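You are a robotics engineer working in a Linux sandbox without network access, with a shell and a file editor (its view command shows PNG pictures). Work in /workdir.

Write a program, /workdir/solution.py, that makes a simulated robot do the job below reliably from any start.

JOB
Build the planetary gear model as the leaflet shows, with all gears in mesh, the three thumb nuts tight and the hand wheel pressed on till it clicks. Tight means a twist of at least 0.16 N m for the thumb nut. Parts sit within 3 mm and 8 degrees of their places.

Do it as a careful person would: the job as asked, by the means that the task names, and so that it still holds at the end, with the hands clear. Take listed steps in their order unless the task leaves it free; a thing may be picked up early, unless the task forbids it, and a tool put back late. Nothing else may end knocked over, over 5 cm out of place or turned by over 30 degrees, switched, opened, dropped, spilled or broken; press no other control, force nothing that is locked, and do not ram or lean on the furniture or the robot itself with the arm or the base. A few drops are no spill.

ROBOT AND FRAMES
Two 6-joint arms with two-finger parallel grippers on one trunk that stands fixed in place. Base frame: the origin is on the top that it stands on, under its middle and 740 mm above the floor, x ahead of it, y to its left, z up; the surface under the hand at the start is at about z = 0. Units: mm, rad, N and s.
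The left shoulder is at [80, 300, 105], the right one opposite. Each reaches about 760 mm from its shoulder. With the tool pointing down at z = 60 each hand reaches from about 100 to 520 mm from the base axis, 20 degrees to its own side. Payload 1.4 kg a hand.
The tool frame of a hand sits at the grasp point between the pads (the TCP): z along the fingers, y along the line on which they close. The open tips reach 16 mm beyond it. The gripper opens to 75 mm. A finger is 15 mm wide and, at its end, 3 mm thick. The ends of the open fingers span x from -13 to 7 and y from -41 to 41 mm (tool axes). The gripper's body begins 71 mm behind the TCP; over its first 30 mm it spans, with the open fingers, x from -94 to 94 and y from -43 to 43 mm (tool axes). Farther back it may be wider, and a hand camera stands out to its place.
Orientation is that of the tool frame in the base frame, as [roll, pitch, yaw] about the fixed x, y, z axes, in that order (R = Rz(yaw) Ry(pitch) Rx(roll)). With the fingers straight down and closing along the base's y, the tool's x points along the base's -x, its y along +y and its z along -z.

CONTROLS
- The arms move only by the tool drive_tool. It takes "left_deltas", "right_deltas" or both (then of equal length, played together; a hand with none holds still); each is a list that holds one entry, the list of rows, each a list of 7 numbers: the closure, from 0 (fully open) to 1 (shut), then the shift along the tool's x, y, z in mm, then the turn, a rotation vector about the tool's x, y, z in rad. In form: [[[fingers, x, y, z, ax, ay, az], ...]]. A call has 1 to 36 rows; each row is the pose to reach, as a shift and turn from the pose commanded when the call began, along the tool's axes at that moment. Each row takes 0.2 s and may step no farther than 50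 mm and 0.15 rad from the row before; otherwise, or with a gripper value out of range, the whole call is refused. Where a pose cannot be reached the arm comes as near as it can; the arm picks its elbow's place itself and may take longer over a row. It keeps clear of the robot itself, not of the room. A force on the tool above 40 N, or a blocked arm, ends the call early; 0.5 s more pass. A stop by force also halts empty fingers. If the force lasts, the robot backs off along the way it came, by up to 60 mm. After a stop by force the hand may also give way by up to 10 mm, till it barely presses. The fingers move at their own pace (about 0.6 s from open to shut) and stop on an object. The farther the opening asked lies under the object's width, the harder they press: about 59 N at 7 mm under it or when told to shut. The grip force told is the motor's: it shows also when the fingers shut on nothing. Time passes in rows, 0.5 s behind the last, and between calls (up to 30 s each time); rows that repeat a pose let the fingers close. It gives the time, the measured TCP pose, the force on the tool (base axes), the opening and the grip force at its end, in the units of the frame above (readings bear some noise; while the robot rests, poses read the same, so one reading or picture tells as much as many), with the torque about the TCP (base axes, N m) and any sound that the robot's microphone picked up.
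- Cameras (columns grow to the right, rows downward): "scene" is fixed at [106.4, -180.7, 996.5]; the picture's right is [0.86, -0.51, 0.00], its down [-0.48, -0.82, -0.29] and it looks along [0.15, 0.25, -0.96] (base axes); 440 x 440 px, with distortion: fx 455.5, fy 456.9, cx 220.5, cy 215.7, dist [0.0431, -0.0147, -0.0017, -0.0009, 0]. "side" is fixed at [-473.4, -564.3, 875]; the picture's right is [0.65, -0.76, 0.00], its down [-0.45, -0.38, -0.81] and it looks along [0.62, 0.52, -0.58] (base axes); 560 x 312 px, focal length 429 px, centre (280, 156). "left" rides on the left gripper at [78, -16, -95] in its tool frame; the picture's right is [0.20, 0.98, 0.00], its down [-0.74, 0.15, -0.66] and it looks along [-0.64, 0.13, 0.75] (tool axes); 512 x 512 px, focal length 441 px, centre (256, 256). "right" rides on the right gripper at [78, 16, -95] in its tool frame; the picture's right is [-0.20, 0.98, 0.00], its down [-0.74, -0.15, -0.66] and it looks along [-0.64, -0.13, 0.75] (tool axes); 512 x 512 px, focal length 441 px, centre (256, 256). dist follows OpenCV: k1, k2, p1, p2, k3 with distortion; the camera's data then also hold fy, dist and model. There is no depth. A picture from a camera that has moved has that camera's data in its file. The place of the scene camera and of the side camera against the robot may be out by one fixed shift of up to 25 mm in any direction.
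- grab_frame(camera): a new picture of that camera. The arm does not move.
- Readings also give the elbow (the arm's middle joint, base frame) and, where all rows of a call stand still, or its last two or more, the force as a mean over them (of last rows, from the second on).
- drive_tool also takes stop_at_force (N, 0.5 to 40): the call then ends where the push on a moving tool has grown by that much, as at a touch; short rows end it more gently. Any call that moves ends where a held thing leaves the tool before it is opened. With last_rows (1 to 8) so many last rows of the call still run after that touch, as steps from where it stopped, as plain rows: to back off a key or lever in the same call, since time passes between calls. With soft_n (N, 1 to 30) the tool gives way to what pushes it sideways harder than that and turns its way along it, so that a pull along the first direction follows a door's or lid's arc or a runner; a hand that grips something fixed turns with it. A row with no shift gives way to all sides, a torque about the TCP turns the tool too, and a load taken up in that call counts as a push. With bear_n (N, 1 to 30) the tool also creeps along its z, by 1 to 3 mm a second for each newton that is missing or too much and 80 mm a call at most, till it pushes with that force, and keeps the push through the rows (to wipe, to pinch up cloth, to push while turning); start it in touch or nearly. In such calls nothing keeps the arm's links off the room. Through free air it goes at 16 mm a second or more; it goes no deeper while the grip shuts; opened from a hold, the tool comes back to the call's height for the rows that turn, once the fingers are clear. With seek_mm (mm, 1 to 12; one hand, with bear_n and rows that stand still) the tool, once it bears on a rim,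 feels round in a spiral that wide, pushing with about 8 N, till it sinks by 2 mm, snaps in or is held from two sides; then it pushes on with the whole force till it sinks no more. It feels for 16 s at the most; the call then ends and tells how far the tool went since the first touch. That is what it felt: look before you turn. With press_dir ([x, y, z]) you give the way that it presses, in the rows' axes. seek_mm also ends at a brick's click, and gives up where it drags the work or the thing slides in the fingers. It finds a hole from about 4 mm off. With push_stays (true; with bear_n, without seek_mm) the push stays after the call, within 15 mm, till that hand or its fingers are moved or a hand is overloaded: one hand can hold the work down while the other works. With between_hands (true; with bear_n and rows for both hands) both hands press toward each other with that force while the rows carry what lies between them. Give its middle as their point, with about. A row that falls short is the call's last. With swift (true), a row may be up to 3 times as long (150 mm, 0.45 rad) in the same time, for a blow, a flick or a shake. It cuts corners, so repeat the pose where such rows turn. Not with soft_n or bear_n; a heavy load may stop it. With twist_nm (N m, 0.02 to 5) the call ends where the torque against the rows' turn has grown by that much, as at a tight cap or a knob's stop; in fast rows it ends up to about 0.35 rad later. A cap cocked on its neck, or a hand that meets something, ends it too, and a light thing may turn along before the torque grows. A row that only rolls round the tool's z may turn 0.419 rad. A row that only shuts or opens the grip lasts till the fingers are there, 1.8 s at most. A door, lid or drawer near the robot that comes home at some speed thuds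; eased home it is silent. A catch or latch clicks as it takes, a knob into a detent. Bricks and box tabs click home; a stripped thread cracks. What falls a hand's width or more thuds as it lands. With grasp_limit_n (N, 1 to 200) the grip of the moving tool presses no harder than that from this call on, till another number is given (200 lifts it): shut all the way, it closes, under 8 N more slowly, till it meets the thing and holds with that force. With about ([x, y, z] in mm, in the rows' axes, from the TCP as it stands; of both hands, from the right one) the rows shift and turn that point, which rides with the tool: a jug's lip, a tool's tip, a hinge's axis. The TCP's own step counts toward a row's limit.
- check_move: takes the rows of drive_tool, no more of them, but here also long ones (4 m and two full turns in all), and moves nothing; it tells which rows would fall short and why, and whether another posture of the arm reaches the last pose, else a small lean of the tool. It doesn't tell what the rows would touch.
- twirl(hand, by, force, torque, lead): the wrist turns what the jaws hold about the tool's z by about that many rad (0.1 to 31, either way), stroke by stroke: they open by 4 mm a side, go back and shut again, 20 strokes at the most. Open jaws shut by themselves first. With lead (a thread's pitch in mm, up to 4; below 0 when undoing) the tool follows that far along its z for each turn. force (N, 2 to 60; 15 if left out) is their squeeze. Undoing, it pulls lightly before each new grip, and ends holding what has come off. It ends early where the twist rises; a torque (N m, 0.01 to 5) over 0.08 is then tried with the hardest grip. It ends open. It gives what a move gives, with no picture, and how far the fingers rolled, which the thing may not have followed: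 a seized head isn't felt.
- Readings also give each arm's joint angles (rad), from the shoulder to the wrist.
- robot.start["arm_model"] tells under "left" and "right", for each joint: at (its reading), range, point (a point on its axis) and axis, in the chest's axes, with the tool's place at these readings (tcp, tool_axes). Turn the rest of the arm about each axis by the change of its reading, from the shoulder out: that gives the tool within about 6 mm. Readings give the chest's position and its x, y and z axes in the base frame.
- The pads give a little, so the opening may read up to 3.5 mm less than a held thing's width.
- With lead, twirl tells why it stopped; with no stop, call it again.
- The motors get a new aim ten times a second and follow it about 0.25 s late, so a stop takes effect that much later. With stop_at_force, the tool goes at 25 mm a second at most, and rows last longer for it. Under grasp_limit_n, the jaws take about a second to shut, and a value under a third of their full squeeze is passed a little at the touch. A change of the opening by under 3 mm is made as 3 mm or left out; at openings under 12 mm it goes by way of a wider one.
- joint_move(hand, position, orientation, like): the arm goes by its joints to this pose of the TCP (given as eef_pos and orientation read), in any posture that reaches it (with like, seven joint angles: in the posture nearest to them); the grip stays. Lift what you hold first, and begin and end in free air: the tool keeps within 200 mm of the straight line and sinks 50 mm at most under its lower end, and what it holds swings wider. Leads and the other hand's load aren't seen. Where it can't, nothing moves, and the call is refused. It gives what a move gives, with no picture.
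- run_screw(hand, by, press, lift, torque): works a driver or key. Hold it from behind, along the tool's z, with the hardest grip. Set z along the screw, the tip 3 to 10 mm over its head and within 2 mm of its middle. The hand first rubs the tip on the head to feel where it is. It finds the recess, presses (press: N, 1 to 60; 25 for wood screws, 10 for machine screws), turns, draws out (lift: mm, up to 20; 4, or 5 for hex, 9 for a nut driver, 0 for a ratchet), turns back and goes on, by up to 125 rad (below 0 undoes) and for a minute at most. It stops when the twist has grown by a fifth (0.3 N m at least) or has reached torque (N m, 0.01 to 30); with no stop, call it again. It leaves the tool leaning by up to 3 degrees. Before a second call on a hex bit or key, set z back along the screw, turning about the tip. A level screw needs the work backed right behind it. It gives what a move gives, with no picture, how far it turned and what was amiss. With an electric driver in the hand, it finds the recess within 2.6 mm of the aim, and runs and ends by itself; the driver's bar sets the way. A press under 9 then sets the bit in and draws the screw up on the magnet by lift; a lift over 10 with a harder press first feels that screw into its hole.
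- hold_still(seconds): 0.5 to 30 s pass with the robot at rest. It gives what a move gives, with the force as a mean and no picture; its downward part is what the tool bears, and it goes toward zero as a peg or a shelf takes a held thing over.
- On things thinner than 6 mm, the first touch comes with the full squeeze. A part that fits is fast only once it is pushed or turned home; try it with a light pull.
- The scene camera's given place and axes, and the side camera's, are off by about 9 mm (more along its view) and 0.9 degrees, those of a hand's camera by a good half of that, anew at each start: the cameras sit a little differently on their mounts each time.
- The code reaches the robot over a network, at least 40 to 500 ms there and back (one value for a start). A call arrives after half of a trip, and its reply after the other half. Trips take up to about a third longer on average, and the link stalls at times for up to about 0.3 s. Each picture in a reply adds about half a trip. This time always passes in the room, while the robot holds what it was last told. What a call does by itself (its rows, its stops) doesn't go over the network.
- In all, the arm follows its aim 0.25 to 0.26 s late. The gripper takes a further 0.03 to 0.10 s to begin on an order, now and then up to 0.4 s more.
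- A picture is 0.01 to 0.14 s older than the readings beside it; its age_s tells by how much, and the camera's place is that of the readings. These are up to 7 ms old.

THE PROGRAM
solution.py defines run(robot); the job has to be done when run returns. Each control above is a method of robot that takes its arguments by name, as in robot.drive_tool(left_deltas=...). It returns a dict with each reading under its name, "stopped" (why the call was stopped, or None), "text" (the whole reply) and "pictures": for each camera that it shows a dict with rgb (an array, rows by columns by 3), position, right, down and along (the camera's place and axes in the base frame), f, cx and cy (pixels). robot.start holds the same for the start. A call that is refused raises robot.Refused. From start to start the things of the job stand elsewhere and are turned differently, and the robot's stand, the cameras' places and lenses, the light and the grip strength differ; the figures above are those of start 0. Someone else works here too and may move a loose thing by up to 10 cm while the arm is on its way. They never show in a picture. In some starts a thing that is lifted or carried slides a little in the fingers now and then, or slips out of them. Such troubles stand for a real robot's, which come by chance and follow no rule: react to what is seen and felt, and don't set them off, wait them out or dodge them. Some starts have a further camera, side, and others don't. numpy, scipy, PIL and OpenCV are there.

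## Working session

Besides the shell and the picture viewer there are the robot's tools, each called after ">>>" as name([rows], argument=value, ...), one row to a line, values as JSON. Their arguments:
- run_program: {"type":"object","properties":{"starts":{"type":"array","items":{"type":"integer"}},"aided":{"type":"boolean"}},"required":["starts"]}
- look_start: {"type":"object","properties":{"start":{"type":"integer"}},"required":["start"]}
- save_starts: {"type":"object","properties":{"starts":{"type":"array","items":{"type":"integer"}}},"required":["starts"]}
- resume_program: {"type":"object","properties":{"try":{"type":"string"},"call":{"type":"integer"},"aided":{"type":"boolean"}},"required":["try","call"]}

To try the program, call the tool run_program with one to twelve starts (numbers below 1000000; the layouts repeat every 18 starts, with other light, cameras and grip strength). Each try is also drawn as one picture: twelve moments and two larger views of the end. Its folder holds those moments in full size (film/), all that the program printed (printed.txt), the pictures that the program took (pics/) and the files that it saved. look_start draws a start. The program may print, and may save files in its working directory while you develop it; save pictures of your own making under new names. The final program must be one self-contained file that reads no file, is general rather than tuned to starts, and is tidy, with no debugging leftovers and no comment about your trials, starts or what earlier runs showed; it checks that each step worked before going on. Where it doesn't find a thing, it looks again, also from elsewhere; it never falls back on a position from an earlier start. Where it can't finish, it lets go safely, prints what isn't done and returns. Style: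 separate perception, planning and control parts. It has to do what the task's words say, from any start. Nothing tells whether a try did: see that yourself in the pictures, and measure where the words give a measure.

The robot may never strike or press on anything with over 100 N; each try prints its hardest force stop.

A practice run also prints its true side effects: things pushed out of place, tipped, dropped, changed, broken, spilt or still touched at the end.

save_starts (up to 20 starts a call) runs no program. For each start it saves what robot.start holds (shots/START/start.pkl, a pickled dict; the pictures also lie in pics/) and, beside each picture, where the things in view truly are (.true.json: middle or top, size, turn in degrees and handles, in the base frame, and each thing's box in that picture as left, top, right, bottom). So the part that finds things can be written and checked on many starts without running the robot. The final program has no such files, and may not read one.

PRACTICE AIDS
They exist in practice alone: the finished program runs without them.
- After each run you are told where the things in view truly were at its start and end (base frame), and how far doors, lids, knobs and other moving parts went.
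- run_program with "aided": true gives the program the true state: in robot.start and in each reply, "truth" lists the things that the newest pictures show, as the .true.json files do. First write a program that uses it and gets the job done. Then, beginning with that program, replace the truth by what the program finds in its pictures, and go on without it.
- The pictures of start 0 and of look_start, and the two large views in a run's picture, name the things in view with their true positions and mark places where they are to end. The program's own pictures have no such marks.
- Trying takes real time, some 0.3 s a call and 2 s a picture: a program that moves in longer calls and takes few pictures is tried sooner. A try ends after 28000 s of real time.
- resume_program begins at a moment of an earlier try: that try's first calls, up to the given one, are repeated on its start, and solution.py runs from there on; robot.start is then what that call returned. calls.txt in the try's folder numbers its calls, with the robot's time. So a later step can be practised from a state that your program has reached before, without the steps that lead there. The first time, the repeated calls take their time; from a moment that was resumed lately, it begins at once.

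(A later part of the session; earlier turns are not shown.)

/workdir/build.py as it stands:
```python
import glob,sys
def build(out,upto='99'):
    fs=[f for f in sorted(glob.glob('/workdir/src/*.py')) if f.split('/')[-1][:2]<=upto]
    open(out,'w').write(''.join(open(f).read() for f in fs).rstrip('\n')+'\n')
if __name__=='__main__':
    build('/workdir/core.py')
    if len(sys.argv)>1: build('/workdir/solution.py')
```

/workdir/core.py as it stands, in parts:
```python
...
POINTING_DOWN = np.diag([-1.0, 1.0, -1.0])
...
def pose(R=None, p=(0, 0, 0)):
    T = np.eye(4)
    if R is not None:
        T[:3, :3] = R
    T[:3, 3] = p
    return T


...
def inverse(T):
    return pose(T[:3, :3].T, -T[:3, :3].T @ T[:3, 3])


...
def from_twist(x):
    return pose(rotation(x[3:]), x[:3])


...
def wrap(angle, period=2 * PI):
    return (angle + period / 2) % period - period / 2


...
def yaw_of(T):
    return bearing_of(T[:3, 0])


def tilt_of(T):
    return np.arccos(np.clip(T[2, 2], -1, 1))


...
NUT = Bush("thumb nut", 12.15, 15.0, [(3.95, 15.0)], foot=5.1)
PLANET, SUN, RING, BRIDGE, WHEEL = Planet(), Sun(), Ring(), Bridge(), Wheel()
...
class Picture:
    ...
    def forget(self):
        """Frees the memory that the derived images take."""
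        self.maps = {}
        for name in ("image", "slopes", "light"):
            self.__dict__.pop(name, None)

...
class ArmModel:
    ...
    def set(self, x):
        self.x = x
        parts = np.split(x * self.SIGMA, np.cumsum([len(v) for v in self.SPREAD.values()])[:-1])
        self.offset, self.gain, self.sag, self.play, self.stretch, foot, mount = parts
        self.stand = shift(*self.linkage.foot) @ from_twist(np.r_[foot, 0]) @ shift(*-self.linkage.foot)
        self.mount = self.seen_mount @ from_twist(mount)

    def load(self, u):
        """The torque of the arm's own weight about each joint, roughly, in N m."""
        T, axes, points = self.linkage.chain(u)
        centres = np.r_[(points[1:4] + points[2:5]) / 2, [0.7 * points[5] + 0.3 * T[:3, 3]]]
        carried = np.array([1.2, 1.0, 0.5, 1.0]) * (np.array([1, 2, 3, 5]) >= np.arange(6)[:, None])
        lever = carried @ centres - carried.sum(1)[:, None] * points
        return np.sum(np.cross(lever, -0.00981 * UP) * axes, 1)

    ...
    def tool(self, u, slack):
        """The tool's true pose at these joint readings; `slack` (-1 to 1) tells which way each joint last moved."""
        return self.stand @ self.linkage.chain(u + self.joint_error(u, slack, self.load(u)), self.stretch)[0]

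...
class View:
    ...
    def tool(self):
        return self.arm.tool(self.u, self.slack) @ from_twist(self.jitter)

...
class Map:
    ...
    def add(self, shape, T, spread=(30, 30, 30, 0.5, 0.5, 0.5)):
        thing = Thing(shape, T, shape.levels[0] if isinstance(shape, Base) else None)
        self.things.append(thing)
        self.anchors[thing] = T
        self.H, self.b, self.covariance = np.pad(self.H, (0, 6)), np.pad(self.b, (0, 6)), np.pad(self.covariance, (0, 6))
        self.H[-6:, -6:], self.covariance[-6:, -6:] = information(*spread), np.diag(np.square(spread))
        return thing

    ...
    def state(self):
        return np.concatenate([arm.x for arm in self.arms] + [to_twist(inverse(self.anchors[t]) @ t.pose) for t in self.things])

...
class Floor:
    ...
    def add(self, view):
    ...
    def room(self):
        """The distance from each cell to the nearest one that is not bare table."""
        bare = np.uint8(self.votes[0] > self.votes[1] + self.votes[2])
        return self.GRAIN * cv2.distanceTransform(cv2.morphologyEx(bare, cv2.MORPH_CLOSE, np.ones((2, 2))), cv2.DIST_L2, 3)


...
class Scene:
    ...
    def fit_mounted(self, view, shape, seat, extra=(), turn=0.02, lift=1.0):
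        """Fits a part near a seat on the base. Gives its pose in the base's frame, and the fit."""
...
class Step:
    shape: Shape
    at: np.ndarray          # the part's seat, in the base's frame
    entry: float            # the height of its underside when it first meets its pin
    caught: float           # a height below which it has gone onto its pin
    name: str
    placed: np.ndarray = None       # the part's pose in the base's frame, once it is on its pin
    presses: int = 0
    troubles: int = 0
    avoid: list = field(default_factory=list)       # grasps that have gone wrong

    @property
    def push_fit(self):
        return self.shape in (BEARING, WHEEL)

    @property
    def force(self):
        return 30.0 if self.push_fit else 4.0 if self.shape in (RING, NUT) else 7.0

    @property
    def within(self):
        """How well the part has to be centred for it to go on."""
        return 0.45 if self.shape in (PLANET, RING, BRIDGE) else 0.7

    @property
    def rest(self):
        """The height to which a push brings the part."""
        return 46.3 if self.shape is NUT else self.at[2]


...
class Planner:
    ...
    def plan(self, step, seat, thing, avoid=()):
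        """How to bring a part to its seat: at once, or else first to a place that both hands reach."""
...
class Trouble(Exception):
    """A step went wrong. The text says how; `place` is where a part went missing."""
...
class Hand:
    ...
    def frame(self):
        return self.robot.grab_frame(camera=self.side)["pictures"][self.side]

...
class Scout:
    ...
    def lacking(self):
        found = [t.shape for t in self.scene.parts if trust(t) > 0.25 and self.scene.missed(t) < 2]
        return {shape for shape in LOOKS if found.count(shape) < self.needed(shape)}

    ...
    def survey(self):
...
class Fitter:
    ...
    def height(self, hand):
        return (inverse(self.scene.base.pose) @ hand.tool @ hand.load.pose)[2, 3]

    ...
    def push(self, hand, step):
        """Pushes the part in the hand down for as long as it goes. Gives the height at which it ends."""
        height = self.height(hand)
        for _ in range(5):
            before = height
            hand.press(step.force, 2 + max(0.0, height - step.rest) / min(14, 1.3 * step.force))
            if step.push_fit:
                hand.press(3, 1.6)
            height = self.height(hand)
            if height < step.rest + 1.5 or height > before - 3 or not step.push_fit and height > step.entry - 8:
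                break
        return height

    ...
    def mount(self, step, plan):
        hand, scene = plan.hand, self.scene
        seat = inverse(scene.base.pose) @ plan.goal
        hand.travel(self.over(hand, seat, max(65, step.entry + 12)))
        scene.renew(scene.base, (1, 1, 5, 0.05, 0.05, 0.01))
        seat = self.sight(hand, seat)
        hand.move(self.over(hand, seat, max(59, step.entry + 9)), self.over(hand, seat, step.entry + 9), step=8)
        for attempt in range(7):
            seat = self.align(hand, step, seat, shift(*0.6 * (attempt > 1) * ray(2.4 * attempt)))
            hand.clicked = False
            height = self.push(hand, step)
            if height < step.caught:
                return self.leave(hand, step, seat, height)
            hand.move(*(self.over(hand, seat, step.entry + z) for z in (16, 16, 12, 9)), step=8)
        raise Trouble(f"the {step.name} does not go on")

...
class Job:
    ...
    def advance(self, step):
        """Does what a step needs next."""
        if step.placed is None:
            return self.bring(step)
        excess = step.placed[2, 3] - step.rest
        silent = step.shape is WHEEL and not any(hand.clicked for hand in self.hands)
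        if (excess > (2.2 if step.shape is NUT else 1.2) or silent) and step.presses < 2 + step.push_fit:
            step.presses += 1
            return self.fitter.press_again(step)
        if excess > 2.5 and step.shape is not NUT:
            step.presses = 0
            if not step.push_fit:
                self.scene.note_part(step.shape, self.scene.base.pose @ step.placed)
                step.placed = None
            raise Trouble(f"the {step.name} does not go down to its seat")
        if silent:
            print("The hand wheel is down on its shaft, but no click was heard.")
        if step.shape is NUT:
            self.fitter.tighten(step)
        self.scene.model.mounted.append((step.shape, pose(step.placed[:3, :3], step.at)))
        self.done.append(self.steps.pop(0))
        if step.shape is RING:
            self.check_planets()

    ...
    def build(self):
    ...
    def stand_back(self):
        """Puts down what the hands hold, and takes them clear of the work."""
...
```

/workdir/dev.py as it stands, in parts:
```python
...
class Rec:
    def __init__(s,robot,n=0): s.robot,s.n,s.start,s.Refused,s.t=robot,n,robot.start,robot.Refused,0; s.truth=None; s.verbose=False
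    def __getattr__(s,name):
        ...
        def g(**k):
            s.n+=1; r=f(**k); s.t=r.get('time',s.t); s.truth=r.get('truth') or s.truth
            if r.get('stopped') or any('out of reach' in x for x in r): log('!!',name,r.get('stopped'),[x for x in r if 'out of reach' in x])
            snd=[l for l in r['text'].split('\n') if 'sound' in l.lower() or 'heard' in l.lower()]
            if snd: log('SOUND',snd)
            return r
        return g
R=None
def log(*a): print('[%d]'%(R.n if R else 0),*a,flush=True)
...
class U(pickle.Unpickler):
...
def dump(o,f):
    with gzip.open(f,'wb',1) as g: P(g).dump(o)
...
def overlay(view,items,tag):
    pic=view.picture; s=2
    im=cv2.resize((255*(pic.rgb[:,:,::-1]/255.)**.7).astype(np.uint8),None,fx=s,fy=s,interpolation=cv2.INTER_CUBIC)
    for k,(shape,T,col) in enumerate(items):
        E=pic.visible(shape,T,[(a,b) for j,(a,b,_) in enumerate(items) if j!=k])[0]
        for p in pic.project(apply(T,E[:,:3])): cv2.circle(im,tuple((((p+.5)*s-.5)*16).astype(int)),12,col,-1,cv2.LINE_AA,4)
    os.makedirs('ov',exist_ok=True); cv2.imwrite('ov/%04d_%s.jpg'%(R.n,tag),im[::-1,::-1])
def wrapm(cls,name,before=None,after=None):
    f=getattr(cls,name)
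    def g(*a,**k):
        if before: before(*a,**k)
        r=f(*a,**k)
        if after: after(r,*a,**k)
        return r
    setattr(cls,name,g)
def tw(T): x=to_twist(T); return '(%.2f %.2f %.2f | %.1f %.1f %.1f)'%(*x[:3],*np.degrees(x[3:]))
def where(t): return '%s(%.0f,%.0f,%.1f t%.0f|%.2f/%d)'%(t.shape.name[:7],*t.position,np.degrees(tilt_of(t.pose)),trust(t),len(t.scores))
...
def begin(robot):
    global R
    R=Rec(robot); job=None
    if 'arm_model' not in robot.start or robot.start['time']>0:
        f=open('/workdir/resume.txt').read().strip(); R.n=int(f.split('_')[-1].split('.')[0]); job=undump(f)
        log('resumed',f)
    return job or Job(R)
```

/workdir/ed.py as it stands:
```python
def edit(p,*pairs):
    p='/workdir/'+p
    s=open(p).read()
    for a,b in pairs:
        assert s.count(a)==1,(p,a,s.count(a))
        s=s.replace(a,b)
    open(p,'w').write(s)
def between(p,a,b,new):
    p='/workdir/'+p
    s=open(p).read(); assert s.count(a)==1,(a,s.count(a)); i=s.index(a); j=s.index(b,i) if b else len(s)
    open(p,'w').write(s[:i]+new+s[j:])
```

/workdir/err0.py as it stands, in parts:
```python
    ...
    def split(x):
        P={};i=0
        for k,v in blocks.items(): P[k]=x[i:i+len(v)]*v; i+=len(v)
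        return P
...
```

```bash
cd /workdir && cat > lint.py <<'EOF'
import ast,sys,builtins,symtable,numpy as np,cv2
f=sys.argv[1] if len(sys.argv)>1 else 'core.py'
src=open(f).read(); tree=ast.parse(src)
top=symtable.symtable(src,f,'exec'); G={s.get_name() for s in top.get_symbols() if s.is_assigned() or s.is_imported() or s.is_namespace()}
used=set()
def walk(t):
    for s in t.get_symbols():
        n=s.get_name()
        if s.is_referenced() and (s.is_global() or t is top):
            used.add(n)
            if n not in G and not hasattr(builtins,n): print('undefined',n,'in',t.get_name())
        if t.get_type()=='function' and s.is_local() and not s.is_referenced() and not n.startswith(('_','.')) and n!='self' and not any(n in [x.get_name() for x in c.get_symbols()] for c in t.get_children()): print('unused local',n,'in',t.get_name())
    for c in t.get_children(): walk(c)
walk(top)
print('unused globals',G-used-{'run'})
D=set();U=set()
for n in ast.walk(tree):
    if isinstance(n,ast.Attribute): (D if isinstance(n.ctx,ast.Store) else U).add(n.attr)
    if isinstance(n,ast.ClassDef):
        for b in n.body:
            if isinstance(b,ast.FunctionDef): D.add(b.name)
            else:
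                for x in ast.walk(b):
                    if isinstance(x,ast.Name) and isinstance(x.ctx,ast.Store): D.add(x.id)
from scipy.spatial.transform import Rotation
import itertools,contextlib
K=set().union(*map(dir,(np,np.linalg,np.ndarray,np.random,np.random.Generator,cv2,dict,list,str,set,Rotation,itertools,contextlib)))
print('unknown attrs',U-D-K); print('unused attrs',{d for d in D-U if not d.startswith('__')})
print('long lines',[i+1 for i,l in enumerate(src.split('\n')) if len(l)>140])
EOF
python3 lint.py
```

```text
unused local edges in repeated
unused local eye in edges
unused local step in edges
unused local eye in steady_edges
unused local eye in steady_edges
unused local step in steady_edges
unused local eye in outline
unused local step in outline
unused local xx in oriented_edges
unused local xy in oriented_edges
unused local yy in oriented_edges
unused local reach in smeared
unused local opening in mask_gripper
unused local side in mask_gripper
unused local g in genexpr
unused local spread in search
unused local grades in search
unused local spread in find_bench
unused local but in bodies
unused local back in in_front
unused local shape in leaflet
unused local z in leaflet
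unused local entry in leaflet
unused local caught in leaflet
unused local width in grasps
unused local height in grasps
unused local back in grasps
unused local opening in finger_points
unused local rows in finger_points
unused local roots in hand_points
unused local k in picks
unused local seat in plan
unused local lift in plan
unused local shape in regrip
unused local T in regrip
unused local avoid in regrip
unused local found in lacking
unused local known in search
unused local axis in turn_nut
unused local seat in choose
unused local avoid in choose
unused globals set()
unknown attrs {'Refused', 'check_move', 'start', 'hold_still', 'grab_frame', 'drive_tool', '__dict__'}
unused attrs {'y', 'k'}
long lines [1253]
```

```bash
cd /workdir && sed -i '/unused local/d' lint.py && python3 - <<'EOF'
from ed import *
edit('src/50_plan.py',("    presses: int = 0\n","    clicked: bool = False\n    presses: int = 0\n"))
edit('src/80_job.py',
("""        height = self.height(hand)
        for _ in range(5):
            before = height""","""        height, hand.clicked = self.height(hand), False
        for _ in range(5):
            before = height"""),
("""            height = self.height(hand)
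            if height < step.rest + 1.5""","""            height = self.height(hand)
            step.clicked |= hand.clicked
            if height < step.rest + 1.5"""),
("            hand.clicked = False\n            height = self.push(hand, step)","            height = self.push(hand, step)"),
("step.shape is WHEEL and not any(hand.clicked for hand in self.hands)","step.shape is WHEEL and not step.clicked"))
edit('dev.py',
("""            snd=[l for l in r['text'].split('\\n') if 'sound' in l.lower() or 'heard' in l.lower()]
            if snd: log('SOUND',snd)
""","""            if name!='check_move':
                odd=[l for l in r['text'].split('\\n') if l.strip() and not l.startswith(('time','left_','right_','chest'))]
                new=[l for l in odd if l[:14] not in s.seen or any(w in l.lower() for w in ('sound','heard','click','thud','crack'))]
                s.seen|={l[:14] for l in odd}
                if new: log('TEXT',name,new,[x for x in r if not x.startswith(('left_','right_','chest'))])
"""),("s.verbose=False","s.seen=set()"))
EOF
cat > hooks.py <<'EOF'
import dev,resource,contextlib
from dev import *
def a_look(v,scout,hand,parts=None):
    it=[(t.shape,f.pose,(0,255,0)) for t,f in v.fits.items()]
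    if not hand.load: overlay(v,it,'look')
    b=scout.scene.base
    if STAGE: log('look',hand.side,'jit',tw(from_twist(v.jitter)),'BASE %.2f'%b.scores.get(v.number,-1),' '.join('%s:%.2f'%(t.shape.name[:4],t.scores[v.number]) for t in scout.scene.parts if v.number in t.scores))
wrapm(Scout,'look',after=a_look)
def a_held(f,scene,v,load):
    overlay(v,[(t.shape,g.pose,(0,255,0)) for t,g in v.fits.items()]+[(load.shape,f.pose,(255,0,255))],'held')
    log(' held %.2f seen %.2f'%(f.score,f.seen),tw(inverse(load.expected)@load.pose),'part in base',tw(inverse(scene.base.pose)@v.tool@load.pose))
wrapm(Scene,'fit_held',after=a_held)
def a_mounted(r,scene,v,shape,seat,*a,**k):
    if k.get('lift')==1.5 and k.get('turn'): return
    log(' mounted',shape.name,'%.2f seen %.2f'%(r[1].score,r[1].seen),tw(inverse(seat)@r[0]),'z %.2f'%r[0][2,3],'yaw %.1f'%np.degrees(wrap(yaw_of(r[0]),shape.period or 7)))
    if shape is NUT: overlay(v,[(t.shape,g.pose,(0,255,0)) for t,g in v.fits.items()]+[(shape,r[1].pose,(255,0,255))],'on_nut')
wrapm(Scene,'fit_mounted',after=a_mounted)
def a_pin(T,scene,v,shape,seat,top):
    f=scene.fit_mounted(v,shape,seat if T is None else T,turn=0.15,lift=1.5)[1]
    log(' ONPIN',shape.name,None if T is None else 'z %.2f (seat %.0f)'%(T[2,3],seat[2,3]),'%.2f seen %.2f'%(f.score,f.seen))
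    overlay(v,[(t.shape,g.pose,(0,255,0)) for t,g in v.fits.items()]+[(shape,f.pose,(255,0,255))],'on_'+shape.name[:3])
wrapm(Scene,'find_on_pin',after=a_pin)
wrapm(Scene,'refind_base',after=lambda r,s,v,*a,**k:log('REFIND',r,k,tw(s.base.pose)))
def save(job):
    for v in job.scene.map.views: v.picture.forget()
    dump(job,'state_%d.gz'%dev.R.n)
def usage(): u=resource.getrusage(resource.RUSAGE_SELF); return 't=%.0f cpu=%.0f real=%.0f mem=%d'%(dev.R.t,u.ru_utime+u.ru_stime,time.time()-T0,u.ru_maxrss/1024)
def b_advance(job,step): save(job); log('=====',step.name,'' if step.placed is None else 'placed z %.2f'%step.placed[2,3],usage())
wrapm(Job,'advance',before=b_advance)
def parts(s): return [where(t) for t in sorted(s.parts,key=lambda t:t.shape.name)]
def b_recover(job,step,place): save(job); log('##### recover',step.name,place,usage())
wrapm(Job,'recover',before=b_recover,after=lambda r,job,*a:log('##### recovered',*parts(job.scene)))
def a_survey(r,s):
    global STAGE; STAGE=1
    log('base',tw(s.scene.base.pose),'bench',s.scene.room.bench[:3,3]-s.scene.base.position,s.scene.room.doubt,'lacking',[x.name for x in s.lacking()],*parts(s.scene))
wrapm(Scout,'survey',after=a_survey)
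wrapm(Scout,'search',before=lambda s,*a:log('search',a,[x.name for x in s.lacking()]))
wrapm(Scout,'confirm',before=lambda s,t:t and log('confirm',*map(where,t)))
def b_take(f,plan,thing): log('take',plan.hand.side,where(thing),'cost %.1f'%plan.cost,'RELAY %s'%plan.goal[:3,3] if plan.relay else '','tilt %.2f'%tilt_of(thing.pose@plan.grasp@pose(POINTING_DOWN)))
wrapm(Fitter,'take',before=b_take)
wrapm(Fitter,'set_down',before=lambda f,p:log('set_down',p.goal[:3,3],p.cost))
wrapm(Fitter,'turn_nut',after=lambda r,f,h,s,a,**k:log('  turn %.2f of %.2f'%(r,a[-1]),list(k),state(h),'z %.2f'%s.placed[2,3],'t=%.0f'%dev.R.t))
wrapm(Fitter,'snug',after=lambda r,*a:log('  SNUG',r,a[3:]))
def inbase(h): return [tw(inverse(JOB.scene.base.pose)@h.tool@h.load.pose)] if h.load else []
wrapm(Hand,'move',after=lambda r,h,*g,**k:log('  move',(h.tool[:3,3]-g[-1][:3,3]).round(1),'F',h.force,*inbase(h)))
wrapm(Hand,'press',after=lambda r,h,f,t:log('  press %d %.1fs'%(f,t),state(h),*inbase(h)))
wrapm(Hand,'grip',after=lambda r,h,o,**k:log('  grip %.1f'%o,k or '',state(h)))
_init=Trouble.__init__
def t_init(s,*a): _init(s,*a); log('TROUBLE',a,'<-',' '.join(f.name for f in traceback.extract_stack()[:-1] if f.filename.endswith('core.py')))
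Trouble.__init__=t_init
STAGE=0; T0=time.time()
def run(robot):
    global JOB,STAGE
    import exp
    out=sys.stdout
    with open('log.txt','w') as f, contextlib.redirect_stdout(f):
        JOB=begin(robot); STAGE=bool(JOB.scene.base)
        try: exp.run(JOB,int(os.getcwd().split('start')[-1].split('/')[0]))
        except Exception:
            traceback.print_exc(file=sys.stdout); print(traceback.format_exc()[-500:],file=out)
            for h in JOB.hands:
                with contextlib.suppress(Exception): h.frame()
        log('END',usage()); save(JOB)
    print('left:',len(JOB.steps),[s.name for s in JOB.steps[:1]],'troubles',sum(s.troubles for s in JOB.done+JOB.steps),usage())
EOF
cat > exp.py <<'EOF'
from dev import *
import hooks,dev
def only(job,*keep):
    job.steps[:]=[s for s in job.steps if any(k in s.name for k in keep)]
def run(job,start):
    try:
        if not job.scene.base:
            job.scout.survey()
            only(job,'centre','sun','wheel')
        job.build()
    except job.errors as e: log('STOPPED',repr(e)); traceback.print_exc(file=sys.stdout)
    job.stand_back()
EOF
python3 build.py && python3 -c "import hooks,exp" && python3 lint.py
```

```text
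unused globals set()
unknown attrs {'grab_frame', 'start', 'hold_still', '__dict__', 'check_move', 'Refused', 'drive_tool'}
unused attrs {'y', 'k'}
long lines [1253]
```

>>> run_program(starts=[36,43,44,50])

```text
start 36: the program ran to its end; ended at 2237 s after 1458 calls; force stops 0; side effects: none; picture: runs/034_start36/film.png
truly, at the start (base frame, mm): slate gear base middle [330.0, 148.0, 38.0], turned -83.0 degrees; gear spacer middle [280.0, -5.0, 10.0], turned -90.0 degrees; gear spacer middle [280.0, -65.0, 10.0], turned -90.0 degrees; gear spacer middle [280.0, -125.0, 10.0], turned -90.0 degrees; gear spacer middle [280.0, -185.0, 10.0], turned -90.0 degrees; planet bearing middle [338.0, -5.0, 18.0], turned -90.0 degrees; planet gear middle [293.0, 529.0, 10.0], turned -148.0 degrees; pillar sleeve middle [396.0, -5.0, 15.0], turned -90.0 degrees; planet bearing middle [338.0, -65.0, 18.0], turned -90.0 degrees; planet gear middle [292.0, 421.0, 12.0], turned -90.0 degrees; pillar sleeve middle [396.0, -65.0, 15.0], turned -90.0 degrees; planet bearing middle [338.0, -125.0, 18.0], turned -90.0 degrees; planet gear middle [292.0, 349.0, 12.0], turned -90.0 degrees; pillar sleeve middle [396.0, -125.0, 15.0], turned -90.0 degrees; sun gear middle [220.0, 368.0, 26.0], turned -123.0 degrees; ring gear middle [420.0, 443.0, 16.0], turned -90.0 degrees
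truly, at the end (base frame, mm): slate gear base middle [330.0, 148.0, 38.0], turned -83.0 degrees; gear spacer middle [330.0, 148.0, 29.0], turned -22.0 degrees; gear spacer middle [280.0, -65.0, 10.0], turned -90.0 degrees; gear spacer middle [280.0, -125.0, 10.0], turned -90.0 degrees; gear spacer middle [280.0, -185.0, 10.0], turned -90.0 degrees; planet bearing middle [338.0, -5.0, 18.0], turned -90.0 degrees; planet gear middle [293.0, 529.0, 10.0], turned -148.0 degrees; pillar sleeve middle [396.0, -5.0, 15.0], turned -90.0 degrees; planet bearing middle [338.0, -65.0, 18.0], turned -90.0 degrees; planet gear middle [292.0, 421.0, 12.0], turned -90.0 degrees; pillar sleeve middle [396.0, -65.0, 15.0], turned -90.0 degrees; planet bearing middle [338.0, -125.0, 18.0], turned -90.0 degrees; planet gear middle [292.0, 349.0, 12.0], turned -90.0 degrees; pillar sleeve middle [396.0, -125.0, 15.0], turned -90.0 degrees; sun gear middle [330.0, 148.0, 56.0], turned -143.0 degrees; ring gear middle [420.0, 443.0, 16.0], turned -90.0 degrees
left: 1 ['hand wheel'] troubles 9 t=2237 cpu=257 real=2308 mem=416

start 43: the program ran to its end; ended at 362 s after 217 calls; force stops 0; side effects: none; picture: runs/034_start43/film.png
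truly, at the start (base frame, mm): slate gear base middle [261.0, 139.0, 38.0], turned -89.0 degrees; gear spacer middle [286.0, -227.0, 10.0], turned 63.0 degrees; gear spacer middle [230.0, -65.0, 10.0], turned -90.0 degrees; gear spacer middle [230.0, -125.0, 10.0], turned -90.0 degrees; gear spacer middle [242.0, -227.0, 10.0], turned -168.0 degrees; planet bearing middle [288.0, -5.0, 18.0], turned -90.0 degrees; planet gear middle [244.0, 492.0, 12.0], turned -89.0 degrees; pillar sleeve middle [346.0, -5.0, 15.0], turned -90.0 degrees; planet bearing middle [288.0, -65.0, 18.0], turned -90.0 degrees; planet gear middle [244.0, 420.0, 12.0], turned -89.0 degrees; pillar sleeve middle [346.0, -65.0, 15.0], turned -90.0 degrees; planet bearing middle [288.0, -125.0, 18.0], turned -90.0 degrees; planet gear middle [245.0, 348.0, 12.0], turned -89.0 degrees; pillar sleeve middle [346.0, -125.0, 15.0], turned -90.0 degrees; sun gear middle [245.0, 276.0, 29.0], turned -89.0 degrees; ring gear middle [372.0, 443.0, 16.0], turned -89.0 degrees
truly, at the end (base frame, mm): slate gear base middle [261.0, 139.0, 38.0], turned -89.0 degrees; gear spacer middle [286.0, -227.0, 10.0], turned 63.0 degrees; gear spacer middle [261.0, 140.0, 29.0], turned 1.0 degrees; gear spacer middle [230.0, -125.0, 10.0], turned -90.0 degrees; gear spacer middle [242.0, -227.0, 10.0], turned -168.0 degrees; planet bearing middle [288.0, -5.0, 18.0], turned -90.0 degrees; planet gear middle [244.0, 492.0, 12.0], turned -89.0 degrees; pillar sleeve middle [346.0, -5.0, 15.0], turned -90.0 degrees; planet bearing middle [288.0, -65.0, 18.0], turned -90.0 degrees; planet gear middle [244.0, 420.0, 12.0], turned -89.0 degrees; pillar sleeve middle [346.0, -65.0, 15.0], turned -90.0 degrees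; planet bearing middle [288.0, -125.0, 18.0], turned -90.0 degrees; planet gear middle [245.0, 348.0, 12.0], turned -89.0 degrees; pillar sleeve middle [346.0, -125.0, 15.0], turned -90.0 degrees; sun gear middle [261.0, 140.0, 56.0], turned -149.0 degrees; ring gear middle [372.0, 443.0, 16.0], turned -89.0 degrees
left: 0 [] troubles 0 t=362 cpu=87 real=496 mem=427

start 44: the program ran to its end; ended at 304 s after 229 calls; force stops 0; side effects: none; picture: runs/034_start44/film.png
truly, at the start (base frame, mm): slate gear base middle [333.0, -54.0, 38.0], turned -81.0 degrees; gear spacer middle [280.0, -205.0, 10.0], turned -90.0 degrees; gear spacer middle [280.0, -265.0, 10.0], turned -90.0 degrees; gear spacer middle [280.0, -325.0, 10.0], turned -90.0 degrees; gear spacer middle [193.0, -377.0, 4.0], turned -37.0 degrees; planet bearing middle [338.0, -205.0, 18.0], turned -90.0 degrees; planet gear middle [292.0, 293.0, 12.0], turned -90.0 degrees; pillar sleeve middle [396.0, -205.0, 15.0], turned -90.0 degrees; planet bearing middle [338.0, -265.0, 18.0], turned -90.0 degrees; planet gear middle [292.0, 221.0, 12.0], turned -90.0 degrees; pillar sleeve middle [396.0, -265.0, 15.0], turned -90.0 degrees; planet bearing middle [338.0, -325.0, 18.0], turned -90.0 degrees; planet gear middle [292.0, 149.0, 12.0], turned -90.0 degrees; pillar sleeve middle [396.0, -325.0, 15.0], turned -90.0 degrees; sun gear middle [129.0, 120.0, 23.0], turned -84.0 degrees; ring gear middle [420.0, 243.0, 16.0], turned -90.0 degrees
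truly, at the end (base frame, mm): slate gear base middle [333.0, -54.0, 38.0], turned -81.0 degrees; gear spacer middle [280.0, -205.0, 10.0], turned -90.0 degrees; gear spacer middle [280.0, -265.0, 10.0], turned -90.0 degrees; gear spacer middle [333.0, -54.0, 29.0], turned -81.0 degrees; gear spacer middle [193.0, -377.0, 4.0], turned -37.0 degrees; planet bearing middle [338.0, -205.0, 18.0], turned -90.0 degrees; planet gear middle [292.0, 293.0, 12.0], turned -90.0 degrees; pillar sleeve middle [396.0, -205.0, 15.0], turned -90.0 degrees; planet bearing middle [338.0, -265.0, 18.0], turned -90.0 degrees; planet gear middle [292.0, 221.0, 12.0], turned -90.0 degrees; pillar sleeve middle [396.0, -265.0, 15.0], turned -90.0 degrees; planet bearing middle [338.0, -325.0, 18.0], turned -90.0 degrees; planet gear middle [292.0, 149.0, 12.0], turned -90.0 degrees; pillar sleeve middle [396.0, -325.0, 15.0], turned -90.0 degrees; sun gear middle [333.0, -54.0, 56.0], turned -141.0 degrees; ring gear middle [420.0, 243.0, 16.0], turned -90.0 degrees
left: 0 [] troubles 0 t=304 cpu=70 real=453 mem=470

start 50: the program ran to its end; ended at 341 s after 210 calls; force stops 0; side effects: none; picture: runs/034_start50/film.png
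truly, at the start (base frame, mm): slate gear base middle [312.0, -53.0, 38.0], turned -91.0 degrees; gear spacer middle [277.0, -212.0, 10.0], turned -87.0 degrees; gear spacer middle [280.0, -272.0, 10.0], turned -87.0 degrees; gear spacer middle [284.0, -332.0, 10.0], turned -87.0 degrees; gear spacer middle [287.0, -392.0, 10.0], turned -87.0 degrees; planet bearing middle [335.0, -209.0, 18.0], turned -87.0 degrees; planet gear middle [296.0, 324.0, 11.0], turned -118.0 degrees; pillar sleeve middle [393.0, -206.0, 15.0], turned -87.0 degrees; planet bearing middle [338.0, -269.0, 18.0], turned -87.0 degrees; planet gear middle [292.0, 221.0, 12.0], turned -90.0 degrees; pillar sleeve middle [396.0, -265.0, 15.0], turned -87.0 degrees; planet bearing middle [342.0, -329.0, 18.0], turned -87.0 degrees; planet gear middle [347.0, 130.0, 12.0], turned -153.0 degrees; pillar sleeve middle [400.0, -325.0, 15.0], turned -87.0 degrees; sun gear middle [127.0, 160.0, 23.0], turned -74.0 degrees; ring gear middle [420.0, 243.0, 16.0], turned -90.0 degrees
truly, at the end (base frame, mm): slate gear base middle [312.0, -53.0, 38.0], turned -91.0 degrees; gear spacer middle [312.0, -53.0, 29.0], turned -88.0 degrees; gear spacer middle [280.0, -272.0, 10.0], turned -87.0 degrees; gear spacer middle [284.0, -332.0, 10.0], turned -87.0 degrees; gear spacer middle [287.0, -392.0, 10.0], turned -87.0 degrees; planet bearing middle [335.0, -209.0, 18.0], turned -87.0 degrees; planet gear middle [296.0, 324.0, 11.0], turned -118.0 degrees; pillar sleeve middle [393.0, -206.0, 15.0], turned -87.0 degrees; planet bearing middle [338.0, -269.0, 18.0], turned -87.0 degrees; planet gear middle [292.0, 221.0, 12.0], turned -90.0 degrees; pillar sleeve middle [396.0, -266.0, 15.0], turned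 -87.0 degrees; planet bearing middle [342.0, -329.0, 18.0], turned -87.0 degrees; planet gear middle [347.0, 130.0, 12.0], turned -153.0 degrees; pillar sleeve middle [400.0, -325.0, 15.0], turned -87.0 degrees; sun gear middle [312.0, -52.0, 56.0], turned -121.0 degrees; ring gear middle [420.0, 243.0, 16.0], turned -90.0 degrees
left: 0 [] troubles 0 t=341 cpu=61 real=464 mem=472
```

```bash
cd /workdir; for s in 43 44 50; do echo "--- $s"; grep -n "TEXT\|=====\|TROUBLE\|ONPIN\|END\|!!\|^base\|\] base\|confirm\|search\|click" runs/034_start$s/log.txt | cut -c1-330; done; sed -n '/===== hand wheel/,$p' runs/034_start43/log.txt | cut -c1-200
```

```text
--- 43
1:[1] TEXT drive_tool ["right joints allow a turn about the tool's z of: [2.269, -2.269]"] ['stopped', 'text', 'time', "right joints allow a turn about the tool's z of", 'pictures']
2:[2] TEXT drive_tool ["left joints allow a turn about the tool's z of: [2.094, -2.094]"] ['stopped', 'text', 'time', "left joints allow a turn about the tool's z of", 'pictures']
3:[3] TEXT grab_frame ['taken'] ['stopped', 'text', 'taken', 'pictures']
4:[98] confirm planet (239,491,6.1 t0|0.51/4)
5:[103] search () []
6:[103] base (253.84 137.62 25.41 | -0.0 0.0 0.6) bench [  0.73 409.75  91.59] 3.0 lacking [] bearing(280,-7,13.8 t0|2.66/12) bearing(280,-67,14.0 t0|1.74/11) bearing(279,-127,14.2 t0|1.09/6) bridge(363,305,19.9 t0|0.82/3) hand wh(361,-190,6.0 t0|1.25/8) planet (239,419,6.0 t0|1.75/6) planet (239,491,6.1 t0|1.14/6) planet (239,3
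7:[103] ===== spacer on the centre pin  t=184 cpu=81 real=258 mem=427
29:[132]  ONPIN spacer z 0.11 (seat -0) 0.76 seen 0.70
30:[132] ===== spacer on the centre pin placed z 0.11 t=225 cpu=82 real=310 mem=427
31:[132] ===== sun gear  t=225 cpu=82 real=310 mem=427
51:[160]  ONPIN sun gear z 7.61 (seat 8) 0.60 seen 1.00
52:[160] ===== sun gear placed z 7.61 t=261 cpu=84 real=358 mem=427
53:[160] ===== hand wheel  t=261 cpu=84 real=358 mem=427
71:[178] TEXT drive_tool ['heard: snap'] ['stopped', 'text', 'time', "right joints allow a turn about the tool's z of", 'heard', 'pictures']
77:[182]  ONPIN hand wheel z 44.05 (seat 44) 0.64 seen 1.00
79:[182] ===== hand wheel placed z 44.05 t=299 cpu=85 real=411 mem=427
90:[194]  ONPIN hand wheel z 44.16 (seat 44) 0.64 seen 1.00
92:[194] ===== hand wheel placed z 44.16 t=323 cpu=86 real=441 mem=427
103:[205]  ONPIN hand wheel z 44.41 (seat 44) 0.64 seen 1.00
105:[205] ===== hand wheel placed z 44.41 t=341 cpu=87 real=469 mem=427
116:[216]  ONPIN hand wheel z 44.43 (seat 44) 0.64 seen 1.00
118:[216] ===== hand wheel placed z 44.43 t=358 cpu=87 real=494 mem=427
119:The hand wheel is down on its shaft, but no click was heard.
120:[217] END t=362 cpu=87 real=496 mem=427
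--- 44
1:[1] TEXT drive_tool ["right joints allow a turn about the tool's z of: [2.269, -2.269]"] ['stopped', 'text', 'time', "right joints allow a turn about the tool's z of", 'pictures']
2:[2] TEXT drive_tool ["left joints allow a turn about the tool's z of: [2.094, -2.094]"] ['stopped', 'text', 'time', "left joints allow a turn about the tool's z of", 'pictures']
3:[3] TEXT grab_frame ['taken'] ['stopped', 'text', 'taken', 'pictures']
4:[82] confirm bearing(343,-261,14.1 t0|0.35/4) sun gea(135,126,0.0 t0|0.38/2) bearing(343,-321,14.0 t0|0.39/3) thumb n(507,-421,6.5 t25|0.19/1) spacer(197,-372,1.0 t0|0.59/2)
5:[104] search () []
6:[104] base (338.79 -49.59 25.24 | -0.1 0.0 9.1) bench [  2.3  412.99  91.76] 3.0 lacking [] bearing(343,-201,14.1 t0|1.87/9) bearing(343,-261,14.1 t0|1.48/8) bearing(342,-321,14.1 t0|1.52/8) bridge(422,111,19.9 t0|2.27/8) hand wh(424,-383,5.9 t0|1.99/10) planet (299,298,6.1 t0|1.34/4) planet (299,226,5.9 t0|1.27/4) planet (299
7:[104] ===== spacer on the centre pin  t=155 cpu=62 real=237 mem=424
31:[125]  ONPIN spacer z 0.22 (seat -0) 0.80 seen 0.70
32:[125] ===== spacer on the centre pin placed z 0.22 t=186 cpu=64 real=279 mem=424
33:[125] ===== sun gear  t=186 cpu=64 real=279 mem=424
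63:[170]  ONPIN sun gear z 7.32 (seat 8) 0.74 seen 1.00
64:[170] ===== sun gear placed z 7.32 t=224 cpu=66 real=333 mem=470
65:[170] ===== hand wheel  t=224 cpu=66 real=333 mem=470
86:[189] TEXT drive_tool ['heard: snap'] ['stopped', 'text', 'time', "right joints allow a turn about the tool's z of", 'heard', 'pictures']
92:[193]  ONPIN hand wheel z 44.16 (seat 44) 0.63 seen 1.00
94:[193] ===== hand wheel placed z 44.16 t=255 cpu=68 real=381 mem=470
106:[205]  ONPIN hand wheel z 43.64 (seat 44) 0.59 seen 1.00
108:[205] ===== hand wheel placed z 43.64 t=271 cpu=68 real=408 mem=470
120:[217]  ONPIN hand wheel z 43.79 (seat 44) 0.58 seen 1.00
122:[217] ===== hand wheel placed z 43.79 t=286 cpu=69 real=430 mem=470
133:[228]  ONPIN hand wheel z 43.70 (seat 44) 0.61 seen 1.00
135:[228] ===== hand wheel placed z 43.70 t=300 cpu=70 real=450 mem=470
136:The hand wheel is down on its shaft, but no click was heard.
137:[229] END t=304 cpu=70 real=453 mem=470
--- 50
1:[1] TEXT drive_tool ["right joints allow a turn about the tool's z of: [2.269, -2.269]"] ['stopped', 'text', 'time', "right joints allow a turn about the tool's z of", 'pictures']
2:[2] TEXT drive_tool ["left joints allow a turn about the tool's z of: [2.094, -2.094]"] ['stopped', 'text', 'time', "left joints allow a turn about the tool's z of", 'pictures']
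3:[3] TEXT grab_frame ['taken'] ['stopped', 'text', 'taken', 'pictures']
4:[70] confirm thumb n(457,-201,5.5 t0|0.50/3) thumb n(460,-261,5.7 t0|0.23/2) sleeve(400,-265,6.2 t0|0.51/2) bearing(346,-328,14.0 t0|0.36/2) hand wh(432,-385,6.0 t0|0.48/2) sun gea(133,165,-1.5 t0|0.23/1)
5:[95] search () []
6:[95] base (317.25 -50.99 25.28 | -0.0 0.0 -1.8) bench [  1.73 410.12  91.72] 3.0 lacking [] bearing(339,-208,14.0 t0|1.78/9) bearing(343,-268,14.0 t0|2.52/10) bearing(346,-327,14.1 t0|2.17/8) bridge(422,108,20.0 t0|1.84/6) hand wh(431,-385,6.1 t0|1.82/8) planet (303,324,5.7 t15|1.72/5) planet (298,223,5.9 t0|1.26/4) planet (35
7:[95] ===== spacer on the centre pin  t=170 cpu=53 real=232 mem=408
31:[117]  ONPIN spacer z -0.34 (seat -0) 0.79 seen 0.69
32:[117] ===== spacer on the centre pin placed z -0.34 t=208 cpu=55 real=278 mem=408
33:[117] ===== sun gear  t=208 cpu=55 real=278 mem=408
59:[150]  ONPIN sun gear z 7.19 (seat 8) 0.63 seen 0.90
60:[150] ===== sun gear placed z 7.19 t=246 cpu=57 real=328 mem=472
61:[150] ===== hand wheel  t=246 cpu=57 real=328 mem=472
85:[172] TEXT drive_tool ['heard: snap'] ['stopped', 'text', 'time', "right joints allow a turn about the tool's z of", 'heard', 'pictures']
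91:[176]  ONPIN hand wheel z 43.95 (seat 44) 0.63 seen 1.00
93:[176] ===== hand wheel placed z 43.95 t=287 cpu=59 real=383 mem=472
104:[187]  ONPIN hand wheel z 44.09 (seat 44) 0.63 seen 1.00
106:[187] ===== hand wheel placed z 44.09 t=303 cpu=59 real=409 mem=472
117:[198]  ONPIN hand wheel z 43.95 (seat 44) 0.65 seen 1.00
119:[198] ===== hand wheel placed z 43.95 t=320 cpu=60 real=435 mem=472
130:[209]  ONPIN hand wheel z 44.03 (seat 44) 0.64 seen 1.00
132:[209] ===== hand wheel placed z 44.03 t=337 cpu=61 real=461 mem=472
133:The hand wheel is down on its shaft, but no click was heard.
134:[210] END t=341 cpu=61 real=464 mem=472
[160] ===== hand wheel  t=261 cpu=84 real=358 mem=427
[160] take right hand wh(360,-190,6.0 t0|1.25/8) cost 2.6  tilt 0.40
[163] look right jit (-0.03 0.06 0.15 | -0.0 -0.0 -0.0) BASE -1.00 thum:0.70 slee:0.83 thum:0.70 hand:0.66
[164]   move [0.7 0.2 0.9] F [ 0.6 -0.5  0.3]
[165] look right jit (-0.16 0.25 0.03 | -0.0 -0.0 -0.1) BASE -1.00 slee:0.81 thum:0.70 hand:0.61
[166]   grip 54.0  F[-0.1 -0.4  0.1] T[0.03 0.02 0.02] w54.1
[167]   move [0.2 0.3 0.6] F [-0.5  1.  -0.5]
[168]   move [-0.4 -0.4 -0.3] F [ 0.9 -0.6  0.2]
[169]   grip 0.0  F[-1.5 -0.3  0.4] T[-0.02  0.01  0.01] w42.9
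[170]   move [ 0.7  0.3 -0.7] F [-0.9  0.2 -0.8] (105.53 -327.75 19.59 | -0.0 0.1 -0.5)
[172] look right jit (0.21 0.06 0.52 | -0.0 0.0 0.0) BASE 0.60 
[172]  held 0.56 seen 0.78 (0.77 0.16 0.73 | 0.1 -0.2 -0.0) part in base (-0.76 0.87 65.24 | -0.1 -0.3 30.1)
[173]   move [-0.7 -1.  -1.6] F [0.4 1.8 0.8] (-0.68 -1.15 61.39 | -0.4 0.1 30.0)
[174]   move [0.7 0.1 0.1] F [1.1 3.1 0.7] (0.68 0.15 57.14 | 0.2 -0.1 30.0)
[175]   move [ 0.5 -0.1  0.9] F [0.6 1.  0.1] (0.66 -0.15 57.89 | -0.1 0.1 29.9)
[176]   move [-0.1 -0.3 -0.2] F [0.1 1.1 1.2] (0.01 -0.49 57.02 | -0.2 0.2 29.9)
[177] look right jit (0.16 -0.14 0.30 | 0.0 0.0 0.0) BASE 0.54 
[177]  held 0.57 seen 0.78 (0.84 0.18 0.72 | 0.1 -0.3 -0.0) part in base (0.42 -0.53 56.90 | -0.2 -0.0 29.9)
[178] TEXT drive_tool ['heard: snap'] ['stopped', 'text', 'time', "right joints allow a turn about the tool's z of", 'heard', 'pictures']
[178]   press 30 2.9s F[-3.6 -6.6 30.2] T[-0.45  0.11 -0.02] w42.9 (-0.56 -1.72 30.83 | 0.9 -0.8 29.9)
[179]   press 3 1.6s F[-0.1  0.1  7.1] T[-0.03 -0.01  0.01] w42.9 (0.29 1.53 42.38 | 0.6 -0.4 30.0)
[180]   grip 50.9  F[-0.3 -0.8  0.2] T[-0.01  0.04 -0.04] w50.8
[181]   move [ 0.2  1.3 -1.7] F [-1.  -2.5 -1.2]
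[182] look right jit (-0.01 -0.45 -0.01 | 0.1 0.0 -0.0) BASE 0.43 
[182]  ONPIN hand wheel z 44.05 (seat 44) 0.64 seen 1.00
[182]  mounted sun gear 0.58 seen 0.64 (-0.22 0.23 -0.04 | -0.2 -0.0 -0.4) z 7.96 yaw -0.1
[182] ===== hand wheel placed z 44.05 t=299 cpu=85 real=411 mem=427
[184]   grip 53.0  F[ 0.4 -0.1 -0.7] T[ 0.    0.   -0.04] w53.1
[186] look left jit (-0.21 0.08 -0.15 | -0.0 -0.0 0.0) BASE 0.43 
[187]   move [ 0.6 -0.4  1.1] F [-0.3  0.3  0.6]
[188]   move [ 0.  -0.1 -1.1] F [ 0.3 -1.3  0.2]
[189]   grip 0.0  F[-1.5  0.7 -0.6] T[-0.02  0.01  0.  ] w42.2
[190]   press 30 2.0s F[ 1.  -2.6 29.5] T[-0.13  0.06  0.03] w42.2 (-2.22 2.20 37.55 | 0.3 0.0 29.8)
[191]   press 3 1.6s F[-0.3 -0.3  5.5] T[-0.01  0.02  0.  ] w42.2 (-0.15 0.46 42.81 | -0.0 -0.1 29.8)
[192]   grip 50.2  F[ 1.   0.1 -0.3] T[0.01 0.   0.04] w50.2
[193]   move [ 0.6 -0.7 -3. ] F [-1.   0.7 -1.5]
[194] look left jit (-0.02 0.04 0.03 | -0.0 -0.0 0.0) BASE 0.46 
[194]  ONPIN hand wheel z 44.16 (seat 44) 0.64 seen 1.00
[194]  mounted sun gear 0.65 seen 0.29 (-0.26 0.31 -0.03 | -0.0 -0.0 -0.0) z 7.97 yaw -0.2
[194] ===== hand wheel placed z 44.16 t=323 cpu=86 real=441 mem=427
[195]   grip 53.0  F[ 1.6 -0.3  0.3] T[-0.03 -0.02 -0.02] w53.1
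[197] look left jit (0.09 0.06 0.01 | -0.0 0.0 0.0) BASE 0.41 
[198]   move [0.2 0.1 1.8] F [ 0.2 -0.1  0.3]
[199]   move [ 0.5  0.6 -0.2] F [-0.2 -0.6  0. ]
[200]   grip 0.0  F[-1.   0.3  0. ] T[ 0.   -0.01  0.01] w42.2
[201]   press 30 2.0s F[ 2.  -2.4 29.5] T[-0.11  0.02 -0.03] w42.2 (-2.36 2.26 37.64 | 0.1 0.2 30.2)
[202]   press 3 1.6s F[0.1 0.1 5. ] T[-0.01 -0.03 -0.01] w42.2 (-0.22 0.45 43.14 | -0.1 0.1 30.1)
[203]   grip 50.2  F[-0.4  1.3  0.9] T[-0.01  0.01 -0.02] w50.2
[204]   move [ 1.3 -0.5 -2.2] F [ 0.1 -0.5 -0.5]
[205] look left jit (-0.17 0.01 -0.20 | 0.0 -0.0 0.0) BASE 0.46 
[205]  ONPIN hand wheel z 44.41 (seat 44) 0.64 seen 1.00
[205]  mounted sun gear 0.61 seen 0.29 (-0.23 0.25 -0.01 | -0.0 -0.0 0.1) z 7.99 yaw -0.1
[205] ===== hand wheel placed z 44.41 t=341 cpu=87 real=469 mem=427
[206]   grip 53.0  F[ 0.   0.5 -0.6] T[-0.02  0.01 -0.02] w53.1
[208] look left jit (0.11 -0.15 -0.08 | 0.0 0.0 0.0) BASE 0.43 
[209]   move [-0.1 -0.6  0.8] F [-0.5 -0.4  0.6]
[210]   move [-0.5  0.2 -1.2] F [ 1.5 -2.   0.5]
[211]   grip 0.0  F[-0.3  0.3  0.3] T[ 0.01 -0.01 -0.02] w42.2
[212]   press 30 2.0s F[ 1.  -2.3 28.9] T[-0.1   0.05 -0.02] w42.2 (-2.39 1.88 38.11 | 0.2 -0.0 29.9)
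[213]   press 3 1.6s F[ 1.3 -0.4  5.9] T[ 0.   -0.01  0.01] w42.2 (-0.22 0.09 43.22 | 0.0 -0.1 29.9)
[214]   grip 50.2  F[-0.3  0.6 -0.9] T[ 0.   -0.02 -0.03] w50.2
[215]   move [ 0.4 -0.6 -3.6] F [-0.5  0.7 -1.4]
[216] look left jit (0.07 0.04 0.12 | 0.0 0.0 0.0) BASE 0.45 
[216]  ONPIN hand wheel z 44.43 (seat 44) 0.64 seen 1.00
[216]  mounted sun gear 0.66 seen 0.30 (-0.23 0.13 0.01 | -0.0 -0.0 -0.1) z 8.01 yaw -0.2
[216] ===== hand wheel placed z 44.43 t=358 cpu=87 real=494 mem=427
The hand wheel is down on its shaft, but no click was heard.
[217] END t=362 cpu=87 real=496 mem=427
```

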